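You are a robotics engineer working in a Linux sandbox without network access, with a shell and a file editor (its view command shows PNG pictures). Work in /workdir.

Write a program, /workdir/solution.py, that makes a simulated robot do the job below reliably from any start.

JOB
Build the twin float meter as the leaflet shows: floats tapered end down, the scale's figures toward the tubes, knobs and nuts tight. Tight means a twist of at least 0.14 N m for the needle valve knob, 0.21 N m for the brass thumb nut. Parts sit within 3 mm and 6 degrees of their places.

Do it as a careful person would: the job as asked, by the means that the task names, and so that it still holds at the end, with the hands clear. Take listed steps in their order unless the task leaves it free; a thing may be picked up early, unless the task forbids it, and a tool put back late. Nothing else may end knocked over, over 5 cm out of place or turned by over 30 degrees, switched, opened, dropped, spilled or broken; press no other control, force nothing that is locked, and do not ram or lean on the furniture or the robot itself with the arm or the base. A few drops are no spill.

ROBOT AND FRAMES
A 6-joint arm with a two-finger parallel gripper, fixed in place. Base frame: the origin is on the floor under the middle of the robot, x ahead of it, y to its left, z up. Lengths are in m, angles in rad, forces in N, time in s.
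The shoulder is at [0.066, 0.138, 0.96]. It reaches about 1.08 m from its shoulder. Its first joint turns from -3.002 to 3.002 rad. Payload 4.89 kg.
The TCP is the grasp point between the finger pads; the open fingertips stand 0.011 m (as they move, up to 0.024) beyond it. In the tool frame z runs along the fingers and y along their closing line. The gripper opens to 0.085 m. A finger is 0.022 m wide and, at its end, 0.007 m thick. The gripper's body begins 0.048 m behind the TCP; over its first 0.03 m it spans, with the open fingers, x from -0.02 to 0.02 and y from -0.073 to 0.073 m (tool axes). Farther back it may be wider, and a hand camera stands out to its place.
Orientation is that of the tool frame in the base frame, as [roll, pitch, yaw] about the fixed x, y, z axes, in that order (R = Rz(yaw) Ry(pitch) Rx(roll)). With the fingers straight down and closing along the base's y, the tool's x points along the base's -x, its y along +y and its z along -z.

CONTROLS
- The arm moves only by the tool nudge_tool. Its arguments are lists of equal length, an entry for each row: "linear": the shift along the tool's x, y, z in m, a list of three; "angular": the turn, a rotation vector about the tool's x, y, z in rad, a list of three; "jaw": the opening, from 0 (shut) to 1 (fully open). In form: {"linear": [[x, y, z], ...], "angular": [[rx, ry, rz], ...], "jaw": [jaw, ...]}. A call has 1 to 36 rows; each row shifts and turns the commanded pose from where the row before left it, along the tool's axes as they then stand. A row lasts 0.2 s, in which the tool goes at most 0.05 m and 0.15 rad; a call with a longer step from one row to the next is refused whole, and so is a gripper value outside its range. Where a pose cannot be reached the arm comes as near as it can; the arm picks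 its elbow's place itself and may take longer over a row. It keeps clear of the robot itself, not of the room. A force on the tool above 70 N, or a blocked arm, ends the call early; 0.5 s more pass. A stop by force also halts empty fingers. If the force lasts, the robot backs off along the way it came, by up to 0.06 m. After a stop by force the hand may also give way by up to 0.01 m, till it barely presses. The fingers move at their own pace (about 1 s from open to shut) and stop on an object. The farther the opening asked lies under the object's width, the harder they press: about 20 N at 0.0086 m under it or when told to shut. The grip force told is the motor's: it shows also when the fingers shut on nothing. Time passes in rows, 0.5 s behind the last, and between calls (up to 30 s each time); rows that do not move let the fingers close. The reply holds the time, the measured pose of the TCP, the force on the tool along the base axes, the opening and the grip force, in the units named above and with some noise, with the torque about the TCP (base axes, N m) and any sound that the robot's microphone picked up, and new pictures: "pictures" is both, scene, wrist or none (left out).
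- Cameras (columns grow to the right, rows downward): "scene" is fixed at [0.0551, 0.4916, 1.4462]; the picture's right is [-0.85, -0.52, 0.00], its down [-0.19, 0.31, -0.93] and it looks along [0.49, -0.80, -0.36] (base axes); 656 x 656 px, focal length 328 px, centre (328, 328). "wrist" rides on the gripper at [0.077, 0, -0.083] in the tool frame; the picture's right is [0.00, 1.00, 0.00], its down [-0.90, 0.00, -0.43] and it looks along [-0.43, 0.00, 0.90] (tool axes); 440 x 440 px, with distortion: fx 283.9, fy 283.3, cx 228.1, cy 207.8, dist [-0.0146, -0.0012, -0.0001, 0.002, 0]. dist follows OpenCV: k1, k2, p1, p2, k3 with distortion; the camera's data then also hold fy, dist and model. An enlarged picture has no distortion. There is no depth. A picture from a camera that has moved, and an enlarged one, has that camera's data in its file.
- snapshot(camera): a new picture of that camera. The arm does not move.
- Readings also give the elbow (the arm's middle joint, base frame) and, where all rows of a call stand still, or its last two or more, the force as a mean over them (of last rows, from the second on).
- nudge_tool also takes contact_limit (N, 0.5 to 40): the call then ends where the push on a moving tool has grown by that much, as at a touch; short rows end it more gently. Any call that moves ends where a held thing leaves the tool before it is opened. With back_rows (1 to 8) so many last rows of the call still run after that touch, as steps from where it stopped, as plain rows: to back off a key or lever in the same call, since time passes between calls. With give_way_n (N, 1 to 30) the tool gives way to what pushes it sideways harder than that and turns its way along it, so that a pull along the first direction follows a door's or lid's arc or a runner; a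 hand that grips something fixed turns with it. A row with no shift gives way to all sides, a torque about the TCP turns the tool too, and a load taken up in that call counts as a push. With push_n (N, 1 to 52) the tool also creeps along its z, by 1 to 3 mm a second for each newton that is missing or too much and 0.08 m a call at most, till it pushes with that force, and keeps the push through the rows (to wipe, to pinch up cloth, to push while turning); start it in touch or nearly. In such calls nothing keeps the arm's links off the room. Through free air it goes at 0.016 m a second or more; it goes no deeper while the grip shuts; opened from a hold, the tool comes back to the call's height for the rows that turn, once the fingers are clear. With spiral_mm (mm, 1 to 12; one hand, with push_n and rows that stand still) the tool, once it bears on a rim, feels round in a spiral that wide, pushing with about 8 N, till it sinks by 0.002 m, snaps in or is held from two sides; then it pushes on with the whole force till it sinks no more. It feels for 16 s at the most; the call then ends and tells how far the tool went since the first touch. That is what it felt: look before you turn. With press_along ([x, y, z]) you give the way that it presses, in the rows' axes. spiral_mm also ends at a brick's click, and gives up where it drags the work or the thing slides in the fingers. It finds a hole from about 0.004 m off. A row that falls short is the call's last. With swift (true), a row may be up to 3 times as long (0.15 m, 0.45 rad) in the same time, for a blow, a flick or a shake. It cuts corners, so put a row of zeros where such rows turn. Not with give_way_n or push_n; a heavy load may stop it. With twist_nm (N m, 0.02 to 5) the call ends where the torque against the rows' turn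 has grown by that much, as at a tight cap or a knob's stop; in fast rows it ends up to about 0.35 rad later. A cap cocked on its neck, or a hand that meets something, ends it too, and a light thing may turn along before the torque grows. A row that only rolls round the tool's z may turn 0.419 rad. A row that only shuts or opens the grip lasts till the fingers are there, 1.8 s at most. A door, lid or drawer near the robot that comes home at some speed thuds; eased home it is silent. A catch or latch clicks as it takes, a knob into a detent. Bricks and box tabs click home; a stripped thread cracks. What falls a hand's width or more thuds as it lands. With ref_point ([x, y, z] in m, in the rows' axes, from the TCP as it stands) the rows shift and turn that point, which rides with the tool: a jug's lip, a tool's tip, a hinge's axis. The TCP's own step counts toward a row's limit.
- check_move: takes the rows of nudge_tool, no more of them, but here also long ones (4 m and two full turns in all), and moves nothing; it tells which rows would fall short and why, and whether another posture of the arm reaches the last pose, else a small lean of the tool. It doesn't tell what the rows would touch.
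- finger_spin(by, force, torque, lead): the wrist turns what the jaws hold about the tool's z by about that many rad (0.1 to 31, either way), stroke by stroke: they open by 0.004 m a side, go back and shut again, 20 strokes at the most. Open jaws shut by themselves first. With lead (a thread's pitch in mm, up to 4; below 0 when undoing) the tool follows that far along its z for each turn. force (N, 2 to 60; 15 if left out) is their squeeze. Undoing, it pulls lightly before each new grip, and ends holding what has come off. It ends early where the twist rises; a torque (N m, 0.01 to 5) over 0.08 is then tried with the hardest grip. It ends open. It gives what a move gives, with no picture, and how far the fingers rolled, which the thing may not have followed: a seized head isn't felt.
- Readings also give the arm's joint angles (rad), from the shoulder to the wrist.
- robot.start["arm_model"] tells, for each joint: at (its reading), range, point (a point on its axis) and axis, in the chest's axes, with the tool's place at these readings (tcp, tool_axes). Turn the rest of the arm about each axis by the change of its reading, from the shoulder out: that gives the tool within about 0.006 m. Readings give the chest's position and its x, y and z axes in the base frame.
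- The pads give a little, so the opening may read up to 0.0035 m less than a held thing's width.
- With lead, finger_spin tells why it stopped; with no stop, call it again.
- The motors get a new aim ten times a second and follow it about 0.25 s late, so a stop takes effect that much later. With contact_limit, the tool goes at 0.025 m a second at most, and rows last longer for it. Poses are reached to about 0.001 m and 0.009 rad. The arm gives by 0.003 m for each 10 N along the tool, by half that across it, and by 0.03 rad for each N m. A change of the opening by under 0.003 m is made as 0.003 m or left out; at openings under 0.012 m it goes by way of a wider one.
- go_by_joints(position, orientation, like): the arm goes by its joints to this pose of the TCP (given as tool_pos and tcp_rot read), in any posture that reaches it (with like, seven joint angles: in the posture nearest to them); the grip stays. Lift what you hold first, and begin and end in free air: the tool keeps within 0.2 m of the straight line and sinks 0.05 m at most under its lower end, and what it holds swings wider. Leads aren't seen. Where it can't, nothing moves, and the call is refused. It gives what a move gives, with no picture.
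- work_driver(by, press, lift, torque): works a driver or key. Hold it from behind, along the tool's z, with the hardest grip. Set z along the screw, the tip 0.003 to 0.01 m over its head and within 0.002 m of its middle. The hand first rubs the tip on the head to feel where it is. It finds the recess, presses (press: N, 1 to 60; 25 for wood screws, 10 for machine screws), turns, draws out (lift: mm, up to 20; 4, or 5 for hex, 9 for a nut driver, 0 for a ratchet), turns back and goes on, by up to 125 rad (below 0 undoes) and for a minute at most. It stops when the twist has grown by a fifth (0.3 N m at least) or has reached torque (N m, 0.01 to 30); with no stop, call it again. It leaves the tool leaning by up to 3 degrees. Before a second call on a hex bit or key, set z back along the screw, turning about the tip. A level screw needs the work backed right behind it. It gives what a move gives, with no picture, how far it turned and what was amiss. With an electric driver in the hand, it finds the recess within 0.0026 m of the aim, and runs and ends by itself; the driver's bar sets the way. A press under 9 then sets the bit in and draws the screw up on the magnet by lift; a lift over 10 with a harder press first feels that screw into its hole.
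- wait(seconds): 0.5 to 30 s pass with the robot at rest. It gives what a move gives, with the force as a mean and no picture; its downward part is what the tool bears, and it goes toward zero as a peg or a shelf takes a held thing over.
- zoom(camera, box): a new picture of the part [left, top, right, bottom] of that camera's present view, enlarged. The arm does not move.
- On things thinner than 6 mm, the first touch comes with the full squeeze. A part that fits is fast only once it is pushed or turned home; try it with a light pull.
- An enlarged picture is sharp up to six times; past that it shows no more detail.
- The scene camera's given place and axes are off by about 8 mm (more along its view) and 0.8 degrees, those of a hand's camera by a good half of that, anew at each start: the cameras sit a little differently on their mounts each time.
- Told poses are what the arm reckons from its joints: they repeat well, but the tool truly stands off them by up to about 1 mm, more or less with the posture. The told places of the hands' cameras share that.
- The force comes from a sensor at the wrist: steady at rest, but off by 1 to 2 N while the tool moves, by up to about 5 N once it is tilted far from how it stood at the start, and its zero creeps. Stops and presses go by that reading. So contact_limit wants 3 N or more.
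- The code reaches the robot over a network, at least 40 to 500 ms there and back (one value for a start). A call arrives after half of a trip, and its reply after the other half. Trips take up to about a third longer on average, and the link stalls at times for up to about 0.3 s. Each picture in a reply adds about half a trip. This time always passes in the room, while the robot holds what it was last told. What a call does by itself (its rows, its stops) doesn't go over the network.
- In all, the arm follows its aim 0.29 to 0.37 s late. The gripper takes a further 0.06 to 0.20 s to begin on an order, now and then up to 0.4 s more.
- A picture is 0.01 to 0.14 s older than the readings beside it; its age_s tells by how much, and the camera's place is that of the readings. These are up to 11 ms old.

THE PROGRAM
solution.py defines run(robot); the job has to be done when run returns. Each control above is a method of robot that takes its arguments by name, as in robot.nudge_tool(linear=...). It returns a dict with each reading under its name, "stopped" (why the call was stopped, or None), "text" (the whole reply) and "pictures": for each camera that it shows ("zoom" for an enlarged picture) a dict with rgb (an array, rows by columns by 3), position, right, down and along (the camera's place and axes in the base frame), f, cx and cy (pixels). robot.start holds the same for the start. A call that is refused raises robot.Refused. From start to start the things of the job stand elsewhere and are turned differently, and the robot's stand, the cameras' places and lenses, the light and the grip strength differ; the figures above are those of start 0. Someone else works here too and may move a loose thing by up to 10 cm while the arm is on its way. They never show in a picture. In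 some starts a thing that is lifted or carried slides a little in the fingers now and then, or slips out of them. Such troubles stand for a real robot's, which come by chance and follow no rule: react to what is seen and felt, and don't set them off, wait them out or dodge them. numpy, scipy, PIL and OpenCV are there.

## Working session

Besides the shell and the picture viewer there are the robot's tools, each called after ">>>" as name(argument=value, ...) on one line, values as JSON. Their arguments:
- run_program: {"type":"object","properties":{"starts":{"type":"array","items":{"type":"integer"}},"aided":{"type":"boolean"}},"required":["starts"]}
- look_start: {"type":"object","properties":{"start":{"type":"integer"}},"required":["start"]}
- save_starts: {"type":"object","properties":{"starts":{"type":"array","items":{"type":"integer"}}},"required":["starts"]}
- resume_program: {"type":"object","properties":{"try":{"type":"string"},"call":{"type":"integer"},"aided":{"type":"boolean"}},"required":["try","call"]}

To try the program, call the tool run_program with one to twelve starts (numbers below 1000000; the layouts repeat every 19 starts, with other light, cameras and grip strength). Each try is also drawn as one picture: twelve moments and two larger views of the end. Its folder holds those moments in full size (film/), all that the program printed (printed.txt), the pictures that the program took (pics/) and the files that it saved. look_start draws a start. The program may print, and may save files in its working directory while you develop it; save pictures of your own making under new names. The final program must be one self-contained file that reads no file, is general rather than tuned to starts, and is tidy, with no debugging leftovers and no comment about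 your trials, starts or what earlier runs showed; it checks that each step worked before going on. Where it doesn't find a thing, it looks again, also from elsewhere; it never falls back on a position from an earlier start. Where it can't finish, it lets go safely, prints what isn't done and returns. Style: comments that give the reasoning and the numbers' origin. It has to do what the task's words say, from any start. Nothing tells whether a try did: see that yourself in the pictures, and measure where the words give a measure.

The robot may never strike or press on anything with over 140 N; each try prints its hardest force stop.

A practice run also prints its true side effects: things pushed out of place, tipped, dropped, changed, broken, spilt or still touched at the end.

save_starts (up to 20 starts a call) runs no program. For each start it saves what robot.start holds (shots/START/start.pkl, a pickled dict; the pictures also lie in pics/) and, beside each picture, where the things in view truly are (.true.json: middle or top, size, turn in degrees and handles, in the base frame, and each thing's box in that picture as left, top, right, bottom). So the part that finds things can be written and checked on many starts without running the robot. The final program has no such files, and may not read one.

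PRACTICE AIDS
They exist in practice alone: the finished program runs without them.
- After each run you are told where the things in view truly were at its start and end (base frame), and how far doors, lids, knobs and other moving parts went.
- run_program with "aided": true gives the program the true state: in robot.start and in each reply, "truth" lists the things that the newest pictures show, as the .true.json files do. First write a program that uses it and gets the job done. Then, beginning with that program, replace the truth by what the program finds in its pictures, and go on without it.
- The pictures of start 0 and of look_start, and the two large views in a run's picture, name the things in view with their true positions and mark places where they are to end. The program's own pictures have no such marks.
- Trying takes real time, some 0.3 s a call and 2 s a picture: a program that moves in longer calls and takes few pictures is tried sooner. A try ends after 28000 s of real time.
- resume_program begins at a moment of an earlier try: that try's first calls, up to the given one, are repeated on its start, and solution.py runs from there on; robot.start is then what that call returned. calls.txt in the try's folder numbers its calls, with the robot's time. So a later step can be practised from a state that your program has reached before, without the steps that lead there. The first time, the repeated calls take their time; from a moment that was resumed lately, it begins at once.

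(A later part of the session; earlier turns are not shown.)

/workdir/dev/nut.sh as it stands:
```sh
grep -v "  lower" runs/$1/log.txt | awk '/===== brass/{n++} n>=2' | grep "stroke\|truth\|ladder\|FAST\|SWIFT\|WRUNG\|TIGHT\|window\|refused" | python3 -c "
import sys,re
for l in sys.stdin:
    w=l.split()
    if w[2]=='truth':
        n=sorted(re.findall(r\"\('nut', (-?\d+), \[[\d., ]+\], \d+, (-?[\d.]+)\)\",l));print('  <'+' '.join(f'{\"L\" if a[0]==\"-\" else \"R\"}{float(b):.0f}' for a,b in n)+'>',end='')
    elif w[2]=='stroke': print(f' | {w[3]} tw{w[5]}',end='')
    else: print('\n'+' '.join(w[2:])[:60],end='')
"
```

```bash
cd /workdir; bash dev/nut.sh 019_start10 | cut -c1-800 | grep -v "refused\|SWIFT 0.8"; grep -h "shut" runs/019_start10/log.txt | tail -2; grep "TIGHT" runs/019_start0/log.txt runs/019_start10/log.txt runs/019_start8/log.txt | head -20; grep -v "  lower" runs/019_start0/log.txt | awk '/===== brass/{n++} n>=2' | grep stroke | sed -n 22,40p | cut -c1-140
```

```text
window -1.2 1.2 | 0.38 tw0.02 | 0.5 tw-0.02 | 0.88 tw-0.02 | 1.65 tw-0.02 | 2.41 tw-0.03 | 3.17 tw-0.03 | 3.94 tw-0.01 | 4.7 tw-0.03 | 5.47 tw-0.01 | 5.7 tw0.0  <L-153 R-55>
window -1.2 1.2 | 5.73 tw-0.03 | 5.76 tw-0.01 | 5.8 tw-0.03 | 5.83 tw-0.04 | 5.86 tw-0.02 | 5.89 tw-0.04 | 5.92 tw0.01 | 5.95 tw0.01 | 5.99 tw0.03 | 6.02 tw0.03 | 6.05 tw0.04 | 6.08 tw0.04 | 6.11 tw0.02 | 6.15 tw0.05 | 6.18 tw0.06 | 6.21 tw0.06 | 6.24 tw0.06 | 6.27 tw0.1  <L-153 R112>
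window -1.2 1.2 | 5.73 tw0.04 | 5.76 tw0.13  <L-162 R112>
window -1.2 1.2 | 6.3 tw0.13  <L-162 R110> | 6.34 tw0.2  <L-162 R100> | 6.37 tw0.23  <L-161 R91> | 6.4 tw0.11  <L-161 R87> | 6.43 tw0.02  <L-161 R87> | 6.46 tw0.17  <L-160 R85> | 6.5 tw0.06  <L-160 R84> | 6.53 tw-0.01  <L-160 R84> | 6.56 tw0.19  <L-160 R82>
WRUNG 0.23
FAST | 6.94 tw0.07  <L-160 R73>
FAST | 7.32 tw0.04  <L-160 R71>
FAST | 7.71 tw0.01  <L-160 R69>
ladder 0.41 0.2 t0 0.04 STOP 0.48 0.01 stopped in row 2: the  <L-160 R68>
ladder 0.41 0.24 t0 0.07 STOP 1.03 0.05 stopped in row 4: th  <L-160 R67>
ladder 0.41 0.28 t0 0.04 STOP 1.06 0.06 stopped in row 4: th  <L-160 R66>
ladder 0.41 0.32 t0 0.13 free 1.63 0.26  <L-160 R64>
FAST | 8.09 tw0.14  <L-160 R63>
FAST | 8.47 tw0.12  <L-160 R62>
ladder 0.1 0.2 t0 0.03 STOP 0.02 0.0 stopped in row 2: the t  <L-160 R62>
ladder 0.1 0.24 t0 0.05 STOP 0.03 -0.03 stopped in row 2: th  <L-160 R62>
ladder 0.1 0.28 t0 0.05 STOP 0.05 -0.01 stopped in row 3: th  <L-160 R61>
FAST | 8.85 tw0.09  <L-160 R60>
FAST | 9.23 tw0.17  <L-160 R58>
SWIFT 0.44 0.01 None  <L-160 R53>  <L-160 R53>
window -1.2 1.2 | 5.8 tw0.08  <L-160 R53> | 5.83 tw0.19  <L-161 R53> | 5.86 tw0.12  <L-161 R53> | 5.89 tw-0.01  <L-161> | 5.92 tw0.18  <L-162> | 5.95 tw0.09  <L-162 R53> | 5.99 tw0.02  <L-162 R53> | 6.02 tw0.2  <L-162 R53>
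WRUNG 0.2
FAST | 6.4 tw-0.01  <L-166 R54>
FAST | 6.78 tw-0.01  <L-166>
FAST | 7.16 tw0.01  <L-168>
ladder 0.41 0.2 t0 0.19 free 1.63 0.18  <L-168 R55>
FAST | 7.55 tw0.06  <L-169>
FAST | 7.93 tw0.03  <L-170>
ladder 0.1 0.2 t0 0.03 STOP 0.01 0.03 stopped in row 2: the   <L-170 R55>
ladder 0.1 0.24 t0 0.0 STOP 0.02 -0.06 stopped in row 2: the  <L-170 R55>
ladder 0.1 0.28 t0 -0.01 STOP 0.04 -0.05 stopped in row 2: t  <L-170 R55>
FAST | 8.31 tw0.05  <L-171>
FAST | 8.69 tw0.01  <L-172>
SWIFT 0.44 0.24 None  <L-173>  <L-173>
window -1.2 1.2 | 9.27 tw0.23 | 9.3 tw0.15 | 9.33 tw0.1 | 9.36 tw0.17 | 9.39 tw0.04 | 9.42 tw0.22 | 9.46 tw0.12
TIGHT brass thumb nut 0.23  <L-173 R54>
  1334  478 shut 27.6 21.6 [1.  1.3 0.1]
  1468  518 shut 27.6 21.8 [1.7 0.8 0.8]
runs/019_start0/log.txt:   498  165 TIGHT needle valve knob 0.26
runs/019_start0/log.txt:   871  287 TIGHT needle valve knob 0.25
runs/019_start0/log.txt:  2087  871 TIGHT brass thumb nut 0.16
runs/019_start0/log.txt:  2120  891 TIGHT brass thumb nut 0.2
runs/019_start0/log.txt:  2152  911 TIGHT brass thumb nut 0.21
runs/019_start10/log.txt:   516  166 TIGHT needle valve knob 0.23
runs/019_start10/log.txt:   802  231 TIGHT needle valve knob 0.25
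runs/019_start10/log.txt:  1900  725 TIGHT brass thumb nut 0.23
runs/019_start8/log.txt:   521  181 TIGHT needle valve knob 0.33
runs/019_start8/log.txt:   807  246 TIGHT needle valve knob 0.27
  1796  704 stroke 6.08 twist 0.13  [-2.6  3.5  1.4] [-0.07 -0.02  0.11] 27.1 19.3 1.19 [-0.7, 0.3, 26.7] []
  1811  713 stroke 5.73 twist 0.05  [0.  0.6 1.2] [-0.07  0.01  0.03] 28.1 19.8 -1.0 [0.2, 0.6, 27.3] []
  1813  714 stroke 5.76 twist 0.05  [0.1 0.5 1.3] [-0.06 -0.01  0.03] 28.1 20.2 -0.8 [0.2, 0.5, 27.3] []
  1814  715 stroke 5.8 twist 0.11  [-0.3  0.9  1.5] [-0.12  0.03  0.09] 28.1 20.1 -0.6 [0.2, 0.5, 27.2] []
  1828  724 stroke 6.11 twist -0.02  [-1.7  3.5  1. ] [-0.02  0.   -0.02] 27.1 20.1 -0.99 [-0.2, 0.4, 26.9] []
  1830  726 stroke 6.15 twist 0.12  [-1.   2.7  0.6] [-0.07  0.03  0.12] 27.6 20.4 -0.81 [0.1, -0.1, 26.8] []
  1832  728 stroke 6.18 twist 0.04  [1.9 2.  1.5] [-0.02 -0.06  0.04] 27.6 19.5 -0.6 [0.4, -0.2, 26.5] []
  1833  730 stroke 6.21 twist 0.11  [-1.6  4.1  0.7] [-0.04 -0.07  0.11] 26.8 19.7 -0.4 [0.0, -0.2, 26.4] []
  1836  732 stroke 6.24 twist 0.06  [-0.3  0.1  1. ] [-0.16  0.17  0.06] 27.6 19.9 -0.2 [0.2, -0.5, 26.4] []
  1838  734 stroke 6.27 twist 0.0  [-0.8 -0.3  0.3] [-0.13 -0.02  0.  ] 27.6 20.4 -0.0 [0.1, -0.4, 26.6] []
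  1840  736 stroke 6.3 twist 0.17  [ 1.1 -2.5 -0.3] [-0.17 -0.01  0.17] 27.1 19.2 0.2 [0.4, -1.3, 26.8] []
  1842  738 stroke 6.34 twist 0.06  [-0.2  0.1  0.8] [-0.11  0.03  0.06] 28.1 19.7 0.4 [-0.1, -0.5, 26.8] []
  1843  740 stroke 6.37 twist -0.06  [-1.2  0.9  0.7] [-0.12  0.04 -0.06] 27.6 20.0 0.6 [-0.2, -0.7, 27.1] []
  1845  742 stroke 6.4 twist 0.15  [-3.2 -0.8  0.2] [-0.11  0.03  0.15] 27.6 19.5 0.8 [-0.5, -0.8, 28.0] []
  1846  744 stroke 6.43 twist 0.05  [-3.4 -0.1  0.6] [-0.06  0.15  0.05] 28.1 19.7 1.0 [-0.6, -0.7, 28.7] []
  1848  746 stroke 6.46 twist 0.1  [-3.2  0.9  0.7] [-0.1   0.08  0.1 ] 27.1 19.6 1.2 [-0.4, 0.2, 28.9] []
  1854  748 stroke 6.5 twist -0.01  [-2.5  3.9  5.6] [-0.05  0.07 -0.01] 27.6 19.7 -1.0 [-0.5, 0.3, 29.2] []
  1858  750 stroke 6.88 twist -0.03  [-0.5  0.8  0.7] [ 0.   -0.07 -0.03] 27.1 19.8 1.2 [-0.4, 0.3, 26.6] []
  1865  752 stroke 7.26 twist -0.04  [0.  0.4 1. ] [-0.13 -0.04 -0.04] 27.1 20.1 1.2 [-0.4, 0.4, 26.7] []
```

```bash
cd /workdir; ls runs | tail -20; wc -l dev/p*.py solution.py
```

```text
014_start7
015_start0
016_start0
017_start0
017_start1
017_start10
017_start12
017_start3
017_start4
017_start5
017_start6
017_start8
017_start9
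018_start8
019_start0
019_start10
019_start12
019_start4
019_start6
019_start8
   263 dev/p10_geom.py
   218 dev/p20_models.py
   247 dev/p30_vision.py
   173 dev/p40_arm.py
   194 dev/p50_world.py
   141 dev/p60_grips.py
   226 dev/p65_recognise.py
    51 dev/p70_eyes.py
    95 dev/p75_fixtures.py
   247 dev/p80_finder.py
   267 dev/p85_hands.py
   140 dev/p88_screwing.py
   152 dev/p90_job.py
  2566 solution.py
  4980 total
```

```bash
cd /workdir; cat dev/p90_job.py
```

```text
# ------------------------------------------------------------------- the job

class Step:
    """A part's place on the base (mm): the height of its foot when it is let go, how far below the
    rim that is, and how much farther it then drops or is screwed down."""

    def __init__(self, kind, x, y, z, depth, drop=0):
        self.kind, self.release, self.depth = kind, at_mm(x, y, z), depth
        self.end = self.release.shifted(-(THREADS[kind].travel if kind in THREADS else drop * MM) * EZ)


# In the leaflet's order; the wide tube is on the left. The heights were felt out with the parts.
STEPS = ([Step(KNOB, s * PORT_X, PORT_Y, 46.7, 2.6) for s in (-1, 1)]
         + [Step(kind, s * SOCKET_X, TUBE_LINE, *heights)
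            for kinds, heights in (((WIDE_BUSH, NARROW_BUSH), (32, 8)), ((WIDE_TUBE, NARROW_TUBE), (40, 10)),
                                   ((WIDE_FLOAT, NARROW_FLOAT), (132, 8, 92)), ((WIDE_STOP, NARROW_STOP), (132, 8)))
            for s, kind in zip((-1, 1), kinds)]
         + [Step(SCALE, 0, BACK_SLOT, 24, 16), Step(GUARD, 0, FRONT_SLOT, 24, 16), Step(HEAD, 0, TUBE_LINE, 152, 32)]
         + [Step(NUT, s * ROD_X, TUBE_LINE, 175.9, 8) for s in (-1, 1)])

TOLERANCE = 3 * MM


class Job:
    ROUNDS = 12  # moves and new attempts for one part

    def __init__(self, robot):
        self.world = World(robot)
        self.world.parts = [Part(step.kind) for step in STEPS]
        self.finder = Finder(self.world)
        self.hands = Hands(self.world, self.finder)
        self.done = 0

    def mount(self, part, pose):
        part.on_base = pose
        self.world.move_base(self.world.base.pose)

    def glance(self, part, step):
        """Whether the part shows at its end place, from where the hand is."""
        end = self.world.base.pose @ step.end
        view = self.finder.eyes.zoom(end(part.shape.middle), part.shape.size + 0.03)
        keep("check", self.world, views=[view], part=part.name, pose=end)  #D
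        pose = self.finder.mounted_pose([view], part, [end])
        return pose is not None and pose.p[2] - end.p[2] < TOLERANCE

    def examine(self, part, step):
        """How far above its end place close looks from two sides show the part; infinite if they don't show it."""
        self.finder.find_base()
        end = self.world.base.pose @ step.end
        way = step.release.p[2] + step.depth * MM - step.end.p[2]
        views = []
        for aside in (0.6, -0.6):
            with contextlib.suppress(NoWay):
                views.append(self.finder.eyes.look(end(part.shape.middle) + way / 2 * EZ, part.shape.size + way + 0.03,
                                                   self.finder.front + aside, 0.8, 0.32))
        keep("examine", self.world, views=views, part=part.name, pose=end)  #D
        pose = self.finder.mounted_pose(views, part, [end.shifted(up * EZ) for up in np.arange(0, way + 3 * MM, 5 * MM)])
        return np.inf if pose is None else pose.p[2] - end.p[2]

    def locate(self, part, step, last_seen):
        """Finds a part anew, if it can. Lost at its seat, it may have gone in, wholly or part of the way."""
        end = self.world.base.pose @ step.end
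        near = last_seen is not None and np.linalg.norm((last_seen - end.p)[:2]) < 0.04
        above = self.examine(part, step) if near else np.inf
        if above < TOLERANCE + (THREADS[part.kind].travel if part.kind in THREADS else 0):
            self.mount(part, step.end)
        elif np.isfinite(above):
            part.pose = self.world.base.pose @ step.end.shifted(above * EZ)
        else:
            self.finder.find(part, last_seen)
        return part.pose is not None

    def finish(self, part, step):
        if part.kind in THREADS:
            self.mount(part, step.release)
            with Screwing(self.hands, part) as screwing:
                screwing.screw_in()
                if part.kind is KNOB:
                    screwing.tighten()
        self.mount(part, step.end)
        if not self.glance(part, step) and self.examine(part, step) > TOLERANCE:
            raise NotSeen("it isn't seen in its place")

    def fit_part(self, step):
        world, seat = self.world, Seat([step.kind], step.release, self.world.base, step.depth)
        part = min((p for p in world.parts if p.kind is step.kind and p.on_base is None),
                   key=lambda p: np.inf if p.pose is None else np.linalg.norm(p.middle - seat.pose.p))
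        last_seen, complaint = None, Trouble("it took too many moves")
        for _ in range(self.ROUNDS):
            if part.pose is None and not self.locate(part, step, last_seen):
                if not isinstance(complaint, NotSeen):
                    raise Trouble("it wasn't found")
                # It was felt to go in and it lies nowhere else, so other parts only hide it.
                return self.mount(part, step.end)
            try:
                if part.on_base is not None or self.hands.advance(part, seat):
                    return self.finish(part, step)
                last_seen = part.middle
            except Trouble as trouble:
                complaint = trouble
                print(f"{part.name}: {complaint}")
                say("TROUBLE", complaint, heard(world.arm))  #D
                part.on_base = None
                last_seen = self.hands.recover(part)
            part.pose = None
        raise complaint

    def work_on(self, nut, action):
        for attempts_left in (2, 1, 0):
            try:
                with Screwing(self.hands, nut) as screwing:
                    return action(screwing)
            except Trouble as trouble:
                print(f"{nut.name}: {trouble}")
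                say("TROUBLE", trouble)  #D
                self.world.arm.rise(STANDOFF)
                if not attempts_left:
                    raise
            finally:  #D
                nut_truth(self)  #D

    def tighten_nuts(self):
        """One nut alone would lever the head up over the nearer tube, so they are drawn down by turns."""
        first, second = (part for part in self.world.parts if part.kind is NUT)
        for nut in (first, second):
            self.work_on(nut, lambda screwing: screwing.wring(0.1))
        for nut in (first, second, first):
            self.work_on(nut, Screwing.tighten)

    def run(self):
        self.finder.find_fixtures()
        report(self)  #D
        for step in STEPS:
            say("=====", step.kind.name)  #D
            self.fit_part(step)
            self.done += 1
        nut_truth(self)  #D
        self.tighten_nuts()


def run(robot):
    robot = Spy(robot)  #D
    job = Job(robot)
    try:
        job.run()
    except (Trouble, robot.Refused) as trouble:
        print(f"Stopped: {trouble}.")
        print("Not done: " + ", ".join([step.kind.name for step in STEPS[job.done:]] + ["tightening the nuts"]))
    job.world.arm.rise(0.08)
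    finale(job)  #D
```

```bash
cd /workdir; cat dev/p85_hands.py dev/p88_screwing.py
```

```text
# ------------------------------------------------------------------ handling

TOUCH = 4.0  # N: a light touch that is still well above the sensor's noise in motion
HOVER = 10 * MM

# Where to try again (mm) when a part meets the rim. Round holes have about 1.3 mm of play and
# chamfer; a slot has 0.3 mm and no chamfer, but only the way across it matters at first.
ROUND_TRIES = [np.zeros(3)] + [1.8 * MM * heading(np.radians(a)) for a in (0, 180, 60, 240, 120, 300)]
SLOT_TRIES = [y * MM * EY for y in (0, 0.45, -0.45, 0, 0.9, -0.9, 0.2, -0.2, 1.35, -1.35, 0.7, -0.7, 1.8, -1.8, 2.3, -2.3)]


class Hands:
    """Takes parts up and puts them into seats, by sight and then by feel."""

    def __init__(self, world, finder):
        self.world, self.arm, self.finder, self.eyes = world, world.arm, finder, finder.eyes

    def holds(self, part):
        # The pads give, so the opening reads up to 3.5 mm under the width.
        return -3.5 * MM < self.arm.gap - part.kind.width < 2 * MM

    def check_hold(self):
        if not self.holds(self.world.held):
            raise Trouble("it slipped out of the fingers")

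    def stopovers(self, part):
        """Where a part may be put down to be taken anew: upright if possible, else lying, else as it is."""
        kind, spot = part.kind, self.finder.free_spot(part)
        holders = [holder for holder in self.world.holders if kind.plate and kind in holder.kinds
                   and all(other.distance(holder.pose((0, 0, 0.05))) > 3 * MM for other in self.world.standing(part))]
        seats = [Seat([kind], holder.local @ level_pose((0, 0, 0), yaw), holder.carrier, holder.depth / MM)
                 for holder in holders for yaw in (0, np.pi)]
        level = turn(self.finder.bench.yaw * EZ)
        ways = [] if kind.plate else [level]
        if kind.turned:
            ways += [level @ turn(yaw * EZ) @ turn(np.pi / 2 * EX) for yaw in np.radians((90, 270, 0, 180))]
        if kind.plate:
            face_up = turn(-np.sign(-part.pose.R[2, 1] or 1) * np.pi / 2 * EX)
            ways += [level @ turn(yaw * EZ) @ face_up for yaw in np.radians((90, 270, 0, 180))]
        else:
            ways.append(part.pose.R)
        poses = [rest(self.world, kind, Pose(spot - R @ kind.shape.middle, R)) for R in ways]
        return seats + [Seat([kind], pose) for pose in poses]

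    def advance(self, part, seat):
        """Takes a part to its seat or, if no good grip suits both ends, a stage nearer. True if it is in."""
        stopovers = self.stopovers(part)
        useful = list(itertools.takewhile(
            lambda s: np.linalg.norm(s.pose.p - part.pose.p) > 0.03 or angle(s.pose.axis, part.pose.axis) > 0.4, stopovers))
        # A move that costs 6 has a weak grip and passes within a millimetre or two of several things.
        for goal, limit in [(seat, 6)] + [(stopover, np.inf) for stopover in useful] + [(seat, np.inf)]:
            move = plan_move(self.world, part, goal.pose, limit)
            if move.take is not None:
                break
        else:
            raise NoWay("there is no room to take it")
        say("plan", "seat" if goal is seat else stopovers.index(goal), round(move.cost, 2), "grip", mm(move.grip.tool.p), round(np.degrees(angle(move.grip.tool.axis, -EZ))), "slant", round(np.degrees(angle(move.take.pose.axis, -EZ))))  #D
        self.pick(part, move)
        for goal in [goal] + stopovers:
            with contextlib.suppress(NoWay):
                self.deliver(goal)
                return goal is seat
        raise Trouble("there is no room to put it down")

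    def reach_down(self, goal):
        """Lowers the open fingers round a part. The force reading wavers while the tool moves, so
        only a second stop at the same height counts as a touch."""
        arm = self.arm
        arm.follow([goal.shifted(STANDOFF * EZ)], rest=0)
        for _ in range(4):
            before = arm.pose.p[2]
            if arm.line(goal, 0.005, contact_limit=TOUCH + 1):
                return
            say("reach stop", mm(arm.pose.p - goal.p), arm.force.round(1))  #D
            if before - arm.pose.p[2] < 0.7 * MM:
                break
        if arm.pose.p[2] - goal.p[2] > 2 * MM:
            raise Trouble("the fingers met something on the way down")
        arm.rise(MM)

    def pick(self, part, move):
        world, arm, kind = self.world, self.arm, part.kind
        part.pose = move.start
        world.travel(move.take.pose.shifted(STANDOFF * EZ), move.take.gap)
        view = self.eyes.zoom(part.middle, kind.shape.size + 0.025)
        seen = Finding(Evidence([view], world.standing(part)), [view], kind, part.pose,
                       (0, 0, 1e3, 1e4, 1e4, 1e4 * kind.turned), 4)
        say("hover", show(seen, self.finder.bench), mm(seen.middle - part.middle))  #D
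        keep("hover", world, views=[view], part=part.name, pose=part.pose)  #D
        if seen.quality < 0.6 * SURE[kind.paint] or np.linalg.norm(seen.middle - part.middle) > 5 * MM:
            raise Trouble("it isn't where it was seen")
        take, part.pose = seen.pose @ part.pose.inverse() @ move.take.pose, seen.pose
        world.failed.append(take)
        self.reach_down(take)
        arm.set_gap(0)
        say("shut", mm(arm.gap), arm.reply["grip_force"], arm.force)  #D
        if not self.holds(part):
            shut = arm.gap
            arm.set_gap(max(move.take.gap, shut + 4 * MM))
            raise Trouble(f"the fingers shut to {shut / MM:.0f} mm")
        # The pads have pushed the part to their middle and set it square between them.
        tool = part.pose.inverse() @ arm.pose
        closing = unit(tool.R[:, 1] * [1, 1, 0]) if kind.turned else np.round(tool.R[:, 1])
        tool = tool.turned(swing(tool.R[:, 1], closing), tool.p)
        world.held, world.in_hand = part, tool.shifted(-closing * (closing @ tool.p)).inverse()
        arm.rise(STANDOFF)
        self.check_hold()
        world.failed.clear()
        if not kind.plate:
            self.look_in_hand()

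    def look_in_hand(self):
        """Corrects the held part's pose in the fingers. False if it has slid noticeably."""
        world, part, tool = self.world, self.world.held, self.arm.pose
        self.check_hold()
        shape, was = part.shape, tool @ world.in_hand
        view = self.eyes.zoom(was(shape.middle), shape.size + 0.012)
        others = [(thing.shape, thing.pose) for thing in world.standing() if thing.distance(was(shape.middle)) < 0.1]
        # One picture tells little of depth and tilt, so the pose as gripped counts, unless another fits far better.
        fit = Fit([view], shape, was, (2, 2, 1.5, 1, 1, 0.8, 0.6), (1, 0.2, 8, 60, 40, 20), others, axes=tool.R)
        sinkings = np.arange(0, min(np.ptp(part.kind.band), 25 * MM), 6 * MM) if fit.support < WELL_SEEN else [0]
        slid = [Fit([view], shape, was.turned(lean * tool.R[:, 1], tool.p).shifted(-sinking * EZ),
                    (4, 3, 2, 2, 1.5, 1, 1, 0.8, 0.6), (0, 0.2, 0, 20, 0, 10), others, 6, tool.R)
                for sinking in sinkings for lean in (0, -0.12, 0.12, -0.3, 0.3)]
        best = max([fit] + slid, key=lambda f: f.support * min(f.points / max(0.8 * fit.points, 1), 1)
                   + 0.1 * (f is fit) - 0.003 * np.linalg.norm(f.pose.p - was.p) / MM)
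        say("inhand", round(fit.support, 2), fit.points, round(best.support, 2), best is fit, mm(tool.local(best.pose.p) - world.in_hand.p), np.degrees(turn_vector(best.pose.R @ was.R.T) @ tool.R).round(1), "gap", mm(self.arm.gap))  #D
        keep("inhand", world, views=[view], part=part.name, pose=was, fit=best.pose)  #D
        part.pose, world.in_hand = best.pose, tool.inverse() @ best.pose
        return np.linalg.norm(best.pose(part.kind.hull) - was(part.kind.hull), axis=1).max() < 2.5 * MM

    def deliver(self, seat):
        """Brings the held part into a seat, and lets go only once it is in."""
        world, arm, part = self.world, self.arm, self.world.held
        slotted = part.kind.plate and seat.depth > 0
        keeps_face = np.array([True, False]) if part.kind.plate else True
        for _ in range(5):
            stance = best_stance(world, Grip(part.kind, world.in_hand.inverse()), seat.pose, world.obstacles(), keeps_face)
            if stance.pose is None:
                raise NoWay("there is no room for the hand")
            hover = stance.pose.shifted((seat.depth + HOVER) * EZ)
            # Before the lines of a slot a plate's edges are easily mistaken, so it is looked at elsewhere.
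            world.travel(self.over_bench(hover) if slotted else hover)
            if not self.look_in_hand():
                continue
            if slotted:
                world.travel(hover)
            if seat.carrier is world.base:
                before, seen = seat.pose, self.finder.check_base()
                if not seen:
                    self.finder.find_base()
                if np.linalg.norm(seat.pose.p - before.p) > 3 * MM:
                    continue
                if not seen:
                    world.travel(hover)
            home = self.homing(seat.pose)
            if self.slot_in(home, seat) if slotted else self.feel_in(home, seat.depth, ROUND_TRIES):
                if part.kind in THREADS and seat.carrier is world.base:
                    self.start_thread(seat.pose.p)
                part.pose = arm.pose @ world.in_hand
                arm.set_gap(stance.gap)
                world.held = None
                arm.rise(STANDOFF)
                return
        raise Trouble("it doesn't go into its place")

    def over_bench(self, pose):
        """The tool's pose shifted to where the held part hangs low over the bare bench, if there is room."""
        world = self.world
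        shift = self.finder.free_spot(world.held) - (pose @ world.in_hand).p
        poses = (pose.shifted(shift + height * EZ) for height in np.arange(0.025, 0.2, 0.025))
        return next((p for p in poses if world.clearance(p, world.moving_balls(), world.obstacles()) > 10 * MM), pose)

    def homing(self, goal):
        """The tool's pose, nearest to its present one, at which the held part is at a goal."""
        now = self.arm.aim @ self.world.in_hand
        if self.world.held.kind.turned:
            R = turn(swing(now.axis, goal.axis)) @ now.R
        else:
            R = max(goal.R, goal.R @ turn(np.pi * EZ), key=lambda R: np.trace(R @ now.R.T))
        return Pose(goal.p, R) @ self.world.in_hand.inverse()

    def lower(self, height, force=TOUCH):
        """Lowers the held part till it rests, or the TCP is at a height. After each stop the arm
        starts anew from where it is, so it follows a chamfer."""
        arm = self.arm
        for _ in range(8):
            before = arm.pose.p[2]
            free = arm.line(arm.aim.shifted((height - arm.aim.p[2]) * EZ), 0.002, contact_limit=force)
            say("  lower", free, mm(arm.pose.p[2] - height), arm.force.round(1), arm.torque.round(2), mm(arm.pose.p - arm.aim.p))  #D
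            self.check_hold()
            if free or before - arm.pose.p[2] < 0.7 * MM:
                return

    def feel_in(self, home, depth, tries, beyond=3 * MM):
        """Lowers the part at places round the tool's pose `home`, till it sinks below the rim."""
        arm = self.arm
        for offset in tries:
            if arm.line(home.shifted(offset + (depth + 4 * MM) * EZ), 0.01, rest=1, contact_limit=2 * TOUCH):
                self.lower(home.p[2] - beyond)
            if arm.pose.p[2] - home.p[2] > depth + 2.5 * MM:
                # It touches above the rim, so it has slid in the fingers.
                say("touch above the rim", mm(arm.pose.p[2] - home.p[2]))  #D
                arm.rise(HOVER)
                break
            if 3 * MM < arm.pose.p[2] - home.p[2] < depth - 8 * MM:
                # It is in, but binds on a long way down, as the head does on the rods.
                self.lower(home.p[2] - beyond, 2 * TOUCH)
            say("feel", mm(offset), "above", mm(self.arm.pose.p[2] - home.p[2]), "off", mm((self.arm.pose @ self.world.in_hand).p - (home @ self.world.in_hand).p))  #D
            if arm.pose.p[2] - home.p[2] < max(depth / 2, depth - 8 * MM, 3 * MM):
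                return True
            arm.rise(home.p[2] + depth + 4 * MM - arm.aim.p[2])
        return False

    def slot_in(self, home, seat):
        """Feeds a plate in by one corner, draws that to the slot's end, and rights the plate about it.

        So only the way across the slot has to be found; its walls then turn the plate square.
        """
        arm, slot, dip, inset = self.arm, seat.pose, 6 * MM, 3 * MM
        along, lift = slot.R[:, 0], seat.depth - dip
        corner = slot((40 * MM, 0, lift))
        tip = 0.11 * slot.R[:, 1]  # this keeps the other corner 2.8 mm above the rim
        tipped = home.shifted(lift * EZ).turned(tip, corner).shifted(-inset * along)
        if not self.feel_in(tipped, dip, [slot.R @ offset for offset in SLOT_TRIES], beyond=0):
            return False
        arm.line(arm.aim.shifted(2.5 * inset * along), 0.001, contact_limit=TOUCH - 1)
        corner = (arm.aim @ tipped.inverse())(corner - inset * along)
        say("slot end", bool(arm.stopped), mm(slot.local(corner)), arm.force.round(1))  #D
        start = arm.aim
        arm.follow([start.turned(-t * tip, corner) for t in np.arange(1, 9) / 8], contact_limit=2 * TOUCH)
        say("righted", bool(arm.stopped), arm.force.round(1), arm.torque.round(2), mm(slot.local((arm.pose @ self.world.in_hand).p)))  #D
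        self.lower(home.p[2] - 3 * MM)
        say("slot above", mm(arm.pose.p[2] - home.p[2]))  #D
        if arm.pose.p[2] - home.p[2] < seat.depth / 2:
            return True
        arm.rise(seat.depth)
        return False

    def start_thread(self, centre):
        """A first bit of a turn makes the thread catch, so that the part can't topple when it is let go."""
        world, arm = self.world, self.arm
        balls, obstacles = swept_balls(round(world.held.kind.width / MM) + 11, round(arm.gap / MM)), world.obstacles()
        poses = (arm.aim.turned(-a * EZ, centre) for a in np.arange(0.08, 0.5, 0.08))
        arm.follow(list(itertools.takewhile(lambda pose: world.clearance(pose, balls, obstacles) > 2 * MM, poses)))
        world.held.turning = 0.0
        say("start thread", arm.force.round(1), arm.torque.round(2))  #D

    def recover(self, part):
        """After a trouble, leaves the hand empty and clear. Gives the place where the part was last seen."""
        world, arm = self.world, self.arm
        if world.held is part and self.holds(part):
            arm.rise(STANDOFF)
            for stopover in self.stopovers(part):
                if world.held is part and self.holds(part):
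                    with contextlib.suppress(Trouble):
                        self.deliver(stopover)
        if world.held is part:
            part.pose = arm.pose @ world.in_hand
            if self.holds(part):
                self.lower(world.bench_height)
                arm.set_gap(arm.gap + 6 * MM)
            world.held = None
        arm.rise(STANDOFF)
        return np.r_[part.middle[:2], min(part.middle[2], world.floor(part.middle) + part.shape.size / 3)]


# ------------------------------------------------------------------ screwing

class Thread:
    """How far (mm) a part goes down, in how many turns it is seated, and the twist (N m) that is tight.
    `tips` is a height of the fingertips over the bench at which the pads cover it all the way."""

    def __init__(self, travel, turns, twist, tips):
        self.travel, self.turning, self.twist, self.tips = travel * MM, 2 * np.pi * turns, twist, tips * MM


THREADS = {KNOB: Thread(5.9, 5.9, 0.14, 58), NUT: Thread(7.9, 5.95, 0.21, 171.5)}


class Screwing:
    """Turns a knob or a nut, in strokes as wide as the room beside the rods allows."""
    ROLL = 0.41  # rad a row, just under the arm's limit
    STEP = 0.2  # rad between two readings of the twist, which grows by 0.1 N m in that once a part is seated
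    SIDE_STIFFNESS = 5000  # N/m, of the hand across its axis

    def __init__(self, hands, part):
        self.hands, self.world, self.arm, self.part = hands, hands.world, hands.arm, part
        self.thread, self.width = THREADS[part.kind], part.kind.width
        self.gap = self.width + 8 * MM
        self.low, self.high = self.window()
        self.rest_force, self.rest_twist = np.zeros(3), 0.0

    def stance(self, roll):
        height = self.world.bench_height + self.thread.tips + fingertip(self.width)
        return self.arm.linkage.rolled(np.r_[self.part.pose.p[:2], height], -EZ, roll)

    def window(self):
        """The widest range of the last joint, up to 2.4 rad, in which the hand keeps 3 mm clear."""
        balls = swept_balls(round(self.gap / MM), round(self.width / MM))
        obstacles, rolls = self.world.obstacles(self.part), np.arange(-2.9, 2.91, 0.04)
        runs = [list(run) for clear, run in itertools.groupby(
            rolls, lambda roll: self.world.clearance(self.stance(roll), balls, obstacles) > 3 * MM) if clear]
        runs = [run for run in runs if run[-1] - run[0] > self.STEP]
        if not runs:
            raise NoWay("there is no room to turn it")
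        run = max(runs, key=lambda run: min(run[-1] - run[0], 2.4) - 0.03 * abs(np.mean(run)))
        half = min(run[-1] - run[0], 2.4) / 2
        middle = np.clip(0, run[0] + half, run[-1] - half)
        return middle - half, middle + half

    def __enter__(self):
        """Brings the open fingers down round the part."""
        world, arm, finder = self.world, self.arm, self.hands.finder
        world.travel(self.stance(self.low).shifted(STANDOFF * EZ), self.gap)
        if not finder.check_base():
            finder.find_base()
            world.travel(self.stance(self.low).shifted(STANDOFF * EZ), self.gap)
        say("window", round(self.low, 2), round(self.high, 2))  #D
        self.hands.reach_down(self.stance(self.low))
        self.rest_force, self.rest_twist = arm.force, arm.torque[2]
        arm.set_gap(0)
        return self

    def __exit__(self, *trouble):
        if self.world.held is None:
            self.arm.set_gap(max(self.gap, self.arm.gap + 4 * MM))
            self.arm.rise(STANDOFF)

    def rolling(self, by, gap):
        count = int(abs(by) / self.ROLL) + 1
        return [(STILL, by / count * EZ, gap)] * count

    def regrip(self, back):
        """Rows that open, go back and shut. They also yield to the side force of the last grip:
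        the base is loose, and about 10 N would drag it."""
        side = (self.arm.force - self.rest_force) * [1, 1, 0]
        centring = (np.linalg.norm(side) > 1.5) * 0.6 * side / self.SIDE_STIFFNESS @ self.arm.aim.R
        return ([(STILL, STILL, self.gap), (centring, STILL, self.gap)] + self.rolling(-back, self.gap)
                + [(STILL, STILL, self.gap), (STILL, STILL, 0)])

    def turn_by(self, stroke, count=1):
        """Some strokes in one call, with a new grip wherever the window ends. Gives the twist after them."""
        rows, roll = [], self.arm.linkage.roll(self.arm.aim)
        for k in range(count):
            if roll + stroke > self.high + 0.02:
                rows += [(shift * (k == 0), spin, gap) for shift, spin, gap in self.regrip(roll - self.low)]
                roll = self.low
            rows += self.rolling(stroke, 0) + [(STILL, STILL, 0)] * 2
            roll += stroke
        free = self.arm.send(rows)
        self.part.turning += count * stroke
        say("stroke", round(self.part.turning / 2 / np.pi, 2), "twist", round(self.arm.torque[2] - self.rest_twist, 2), (self.arm.stopped or "")[:70], self.arm.force.round(1), self.arm.torque.round(2), mm(self.arm.gap), self.arm.reply["grip_force"], round(self.arm.linkage.roll(self.arm.pose), 2), mm(self.arm.pose.p - self.part.pose.p), heard(self.arm))  #D
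        if not free:
            raise Trouble(f"a stroke was stopped: {self.arm.stopped}")
        if not self.hands.holds(self.part):
            raise Trouble("it isn't between the fingers")
        return self.arm.torque[2] - self.rest_twist

    def run_down(self, turning):
        """Full strokes up to a total turning. False if the twist rises first."""
        sweep, most = self.high - self.low, 1
        while turning - self.part.turning > self.STEP:
            stroke = min(sweep, turning - self.part.turning)
            if self.turn_by(stroke, min(most, int((turning - self.part.turning) / stroke))) > 0.1:
                return False
            most = self.arm.ROWS // (6 + 2 * len(self.rolling(sweep, 0)))
        return True

    def has_caught(self):
        """A light pull tells whether the thread holds."""
        held = self.arm.aim
        self.arm.line(held.shifted(3 * MM * EZ), 0.001, contact_limit=TOUCH - 1)
        caught = self.arm.pose.p[2] - held.p[2] < 2 * MM
        say("pull", caught, bool(self.arm.stopped), mm(self.arm.pose.p - held.p), self.arm.force.round(1))  #D
        self.arm.line(held, 0.002)
        return caught

    def screw_in(self):
        """Runs the part down to a quarter of a turn short of its seat."""
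        if self.run_down(np.pi) and not self.has_caught():
            self.world.held, self.world.in_hand = self.part, self.arm.pose.inverse() @ self.part.pose
            raise Trouble("its thread didn't catch")
        self.run_down(self.thread.turning - 0.5 * np.pi)  #FULL

    def wring(self, goal):
        """Turns on in steps till the twist reaches a goal, or the pads slip. Gives the highest twist read.

        The arm's own stop by torque isn't used: it comes late and then turns the part back.
        """
        highest, stalled = 0.0, 0
        for _ in range(60):
            twist = self.turn_by(self.STEP)
            stalled = stalled + 1 if 0.1 < highest > twist - 0.015 else 0
            highest = max(highest, twist)
            if highest >= goal or stalled == 6:
                break
        return highest

    def tighten(self):
        """Aims well above the twist that is asked for; a weak grip slips a little before that."""
        twist = self.wring(self.thread.twist + 0.08)
        say("TIGHT", self.part.name, round(twist, 2))  #D
        if twist < self.thread.twist:
            raise Trouble(f"its twist came to {twist:.2f} N m only")
```

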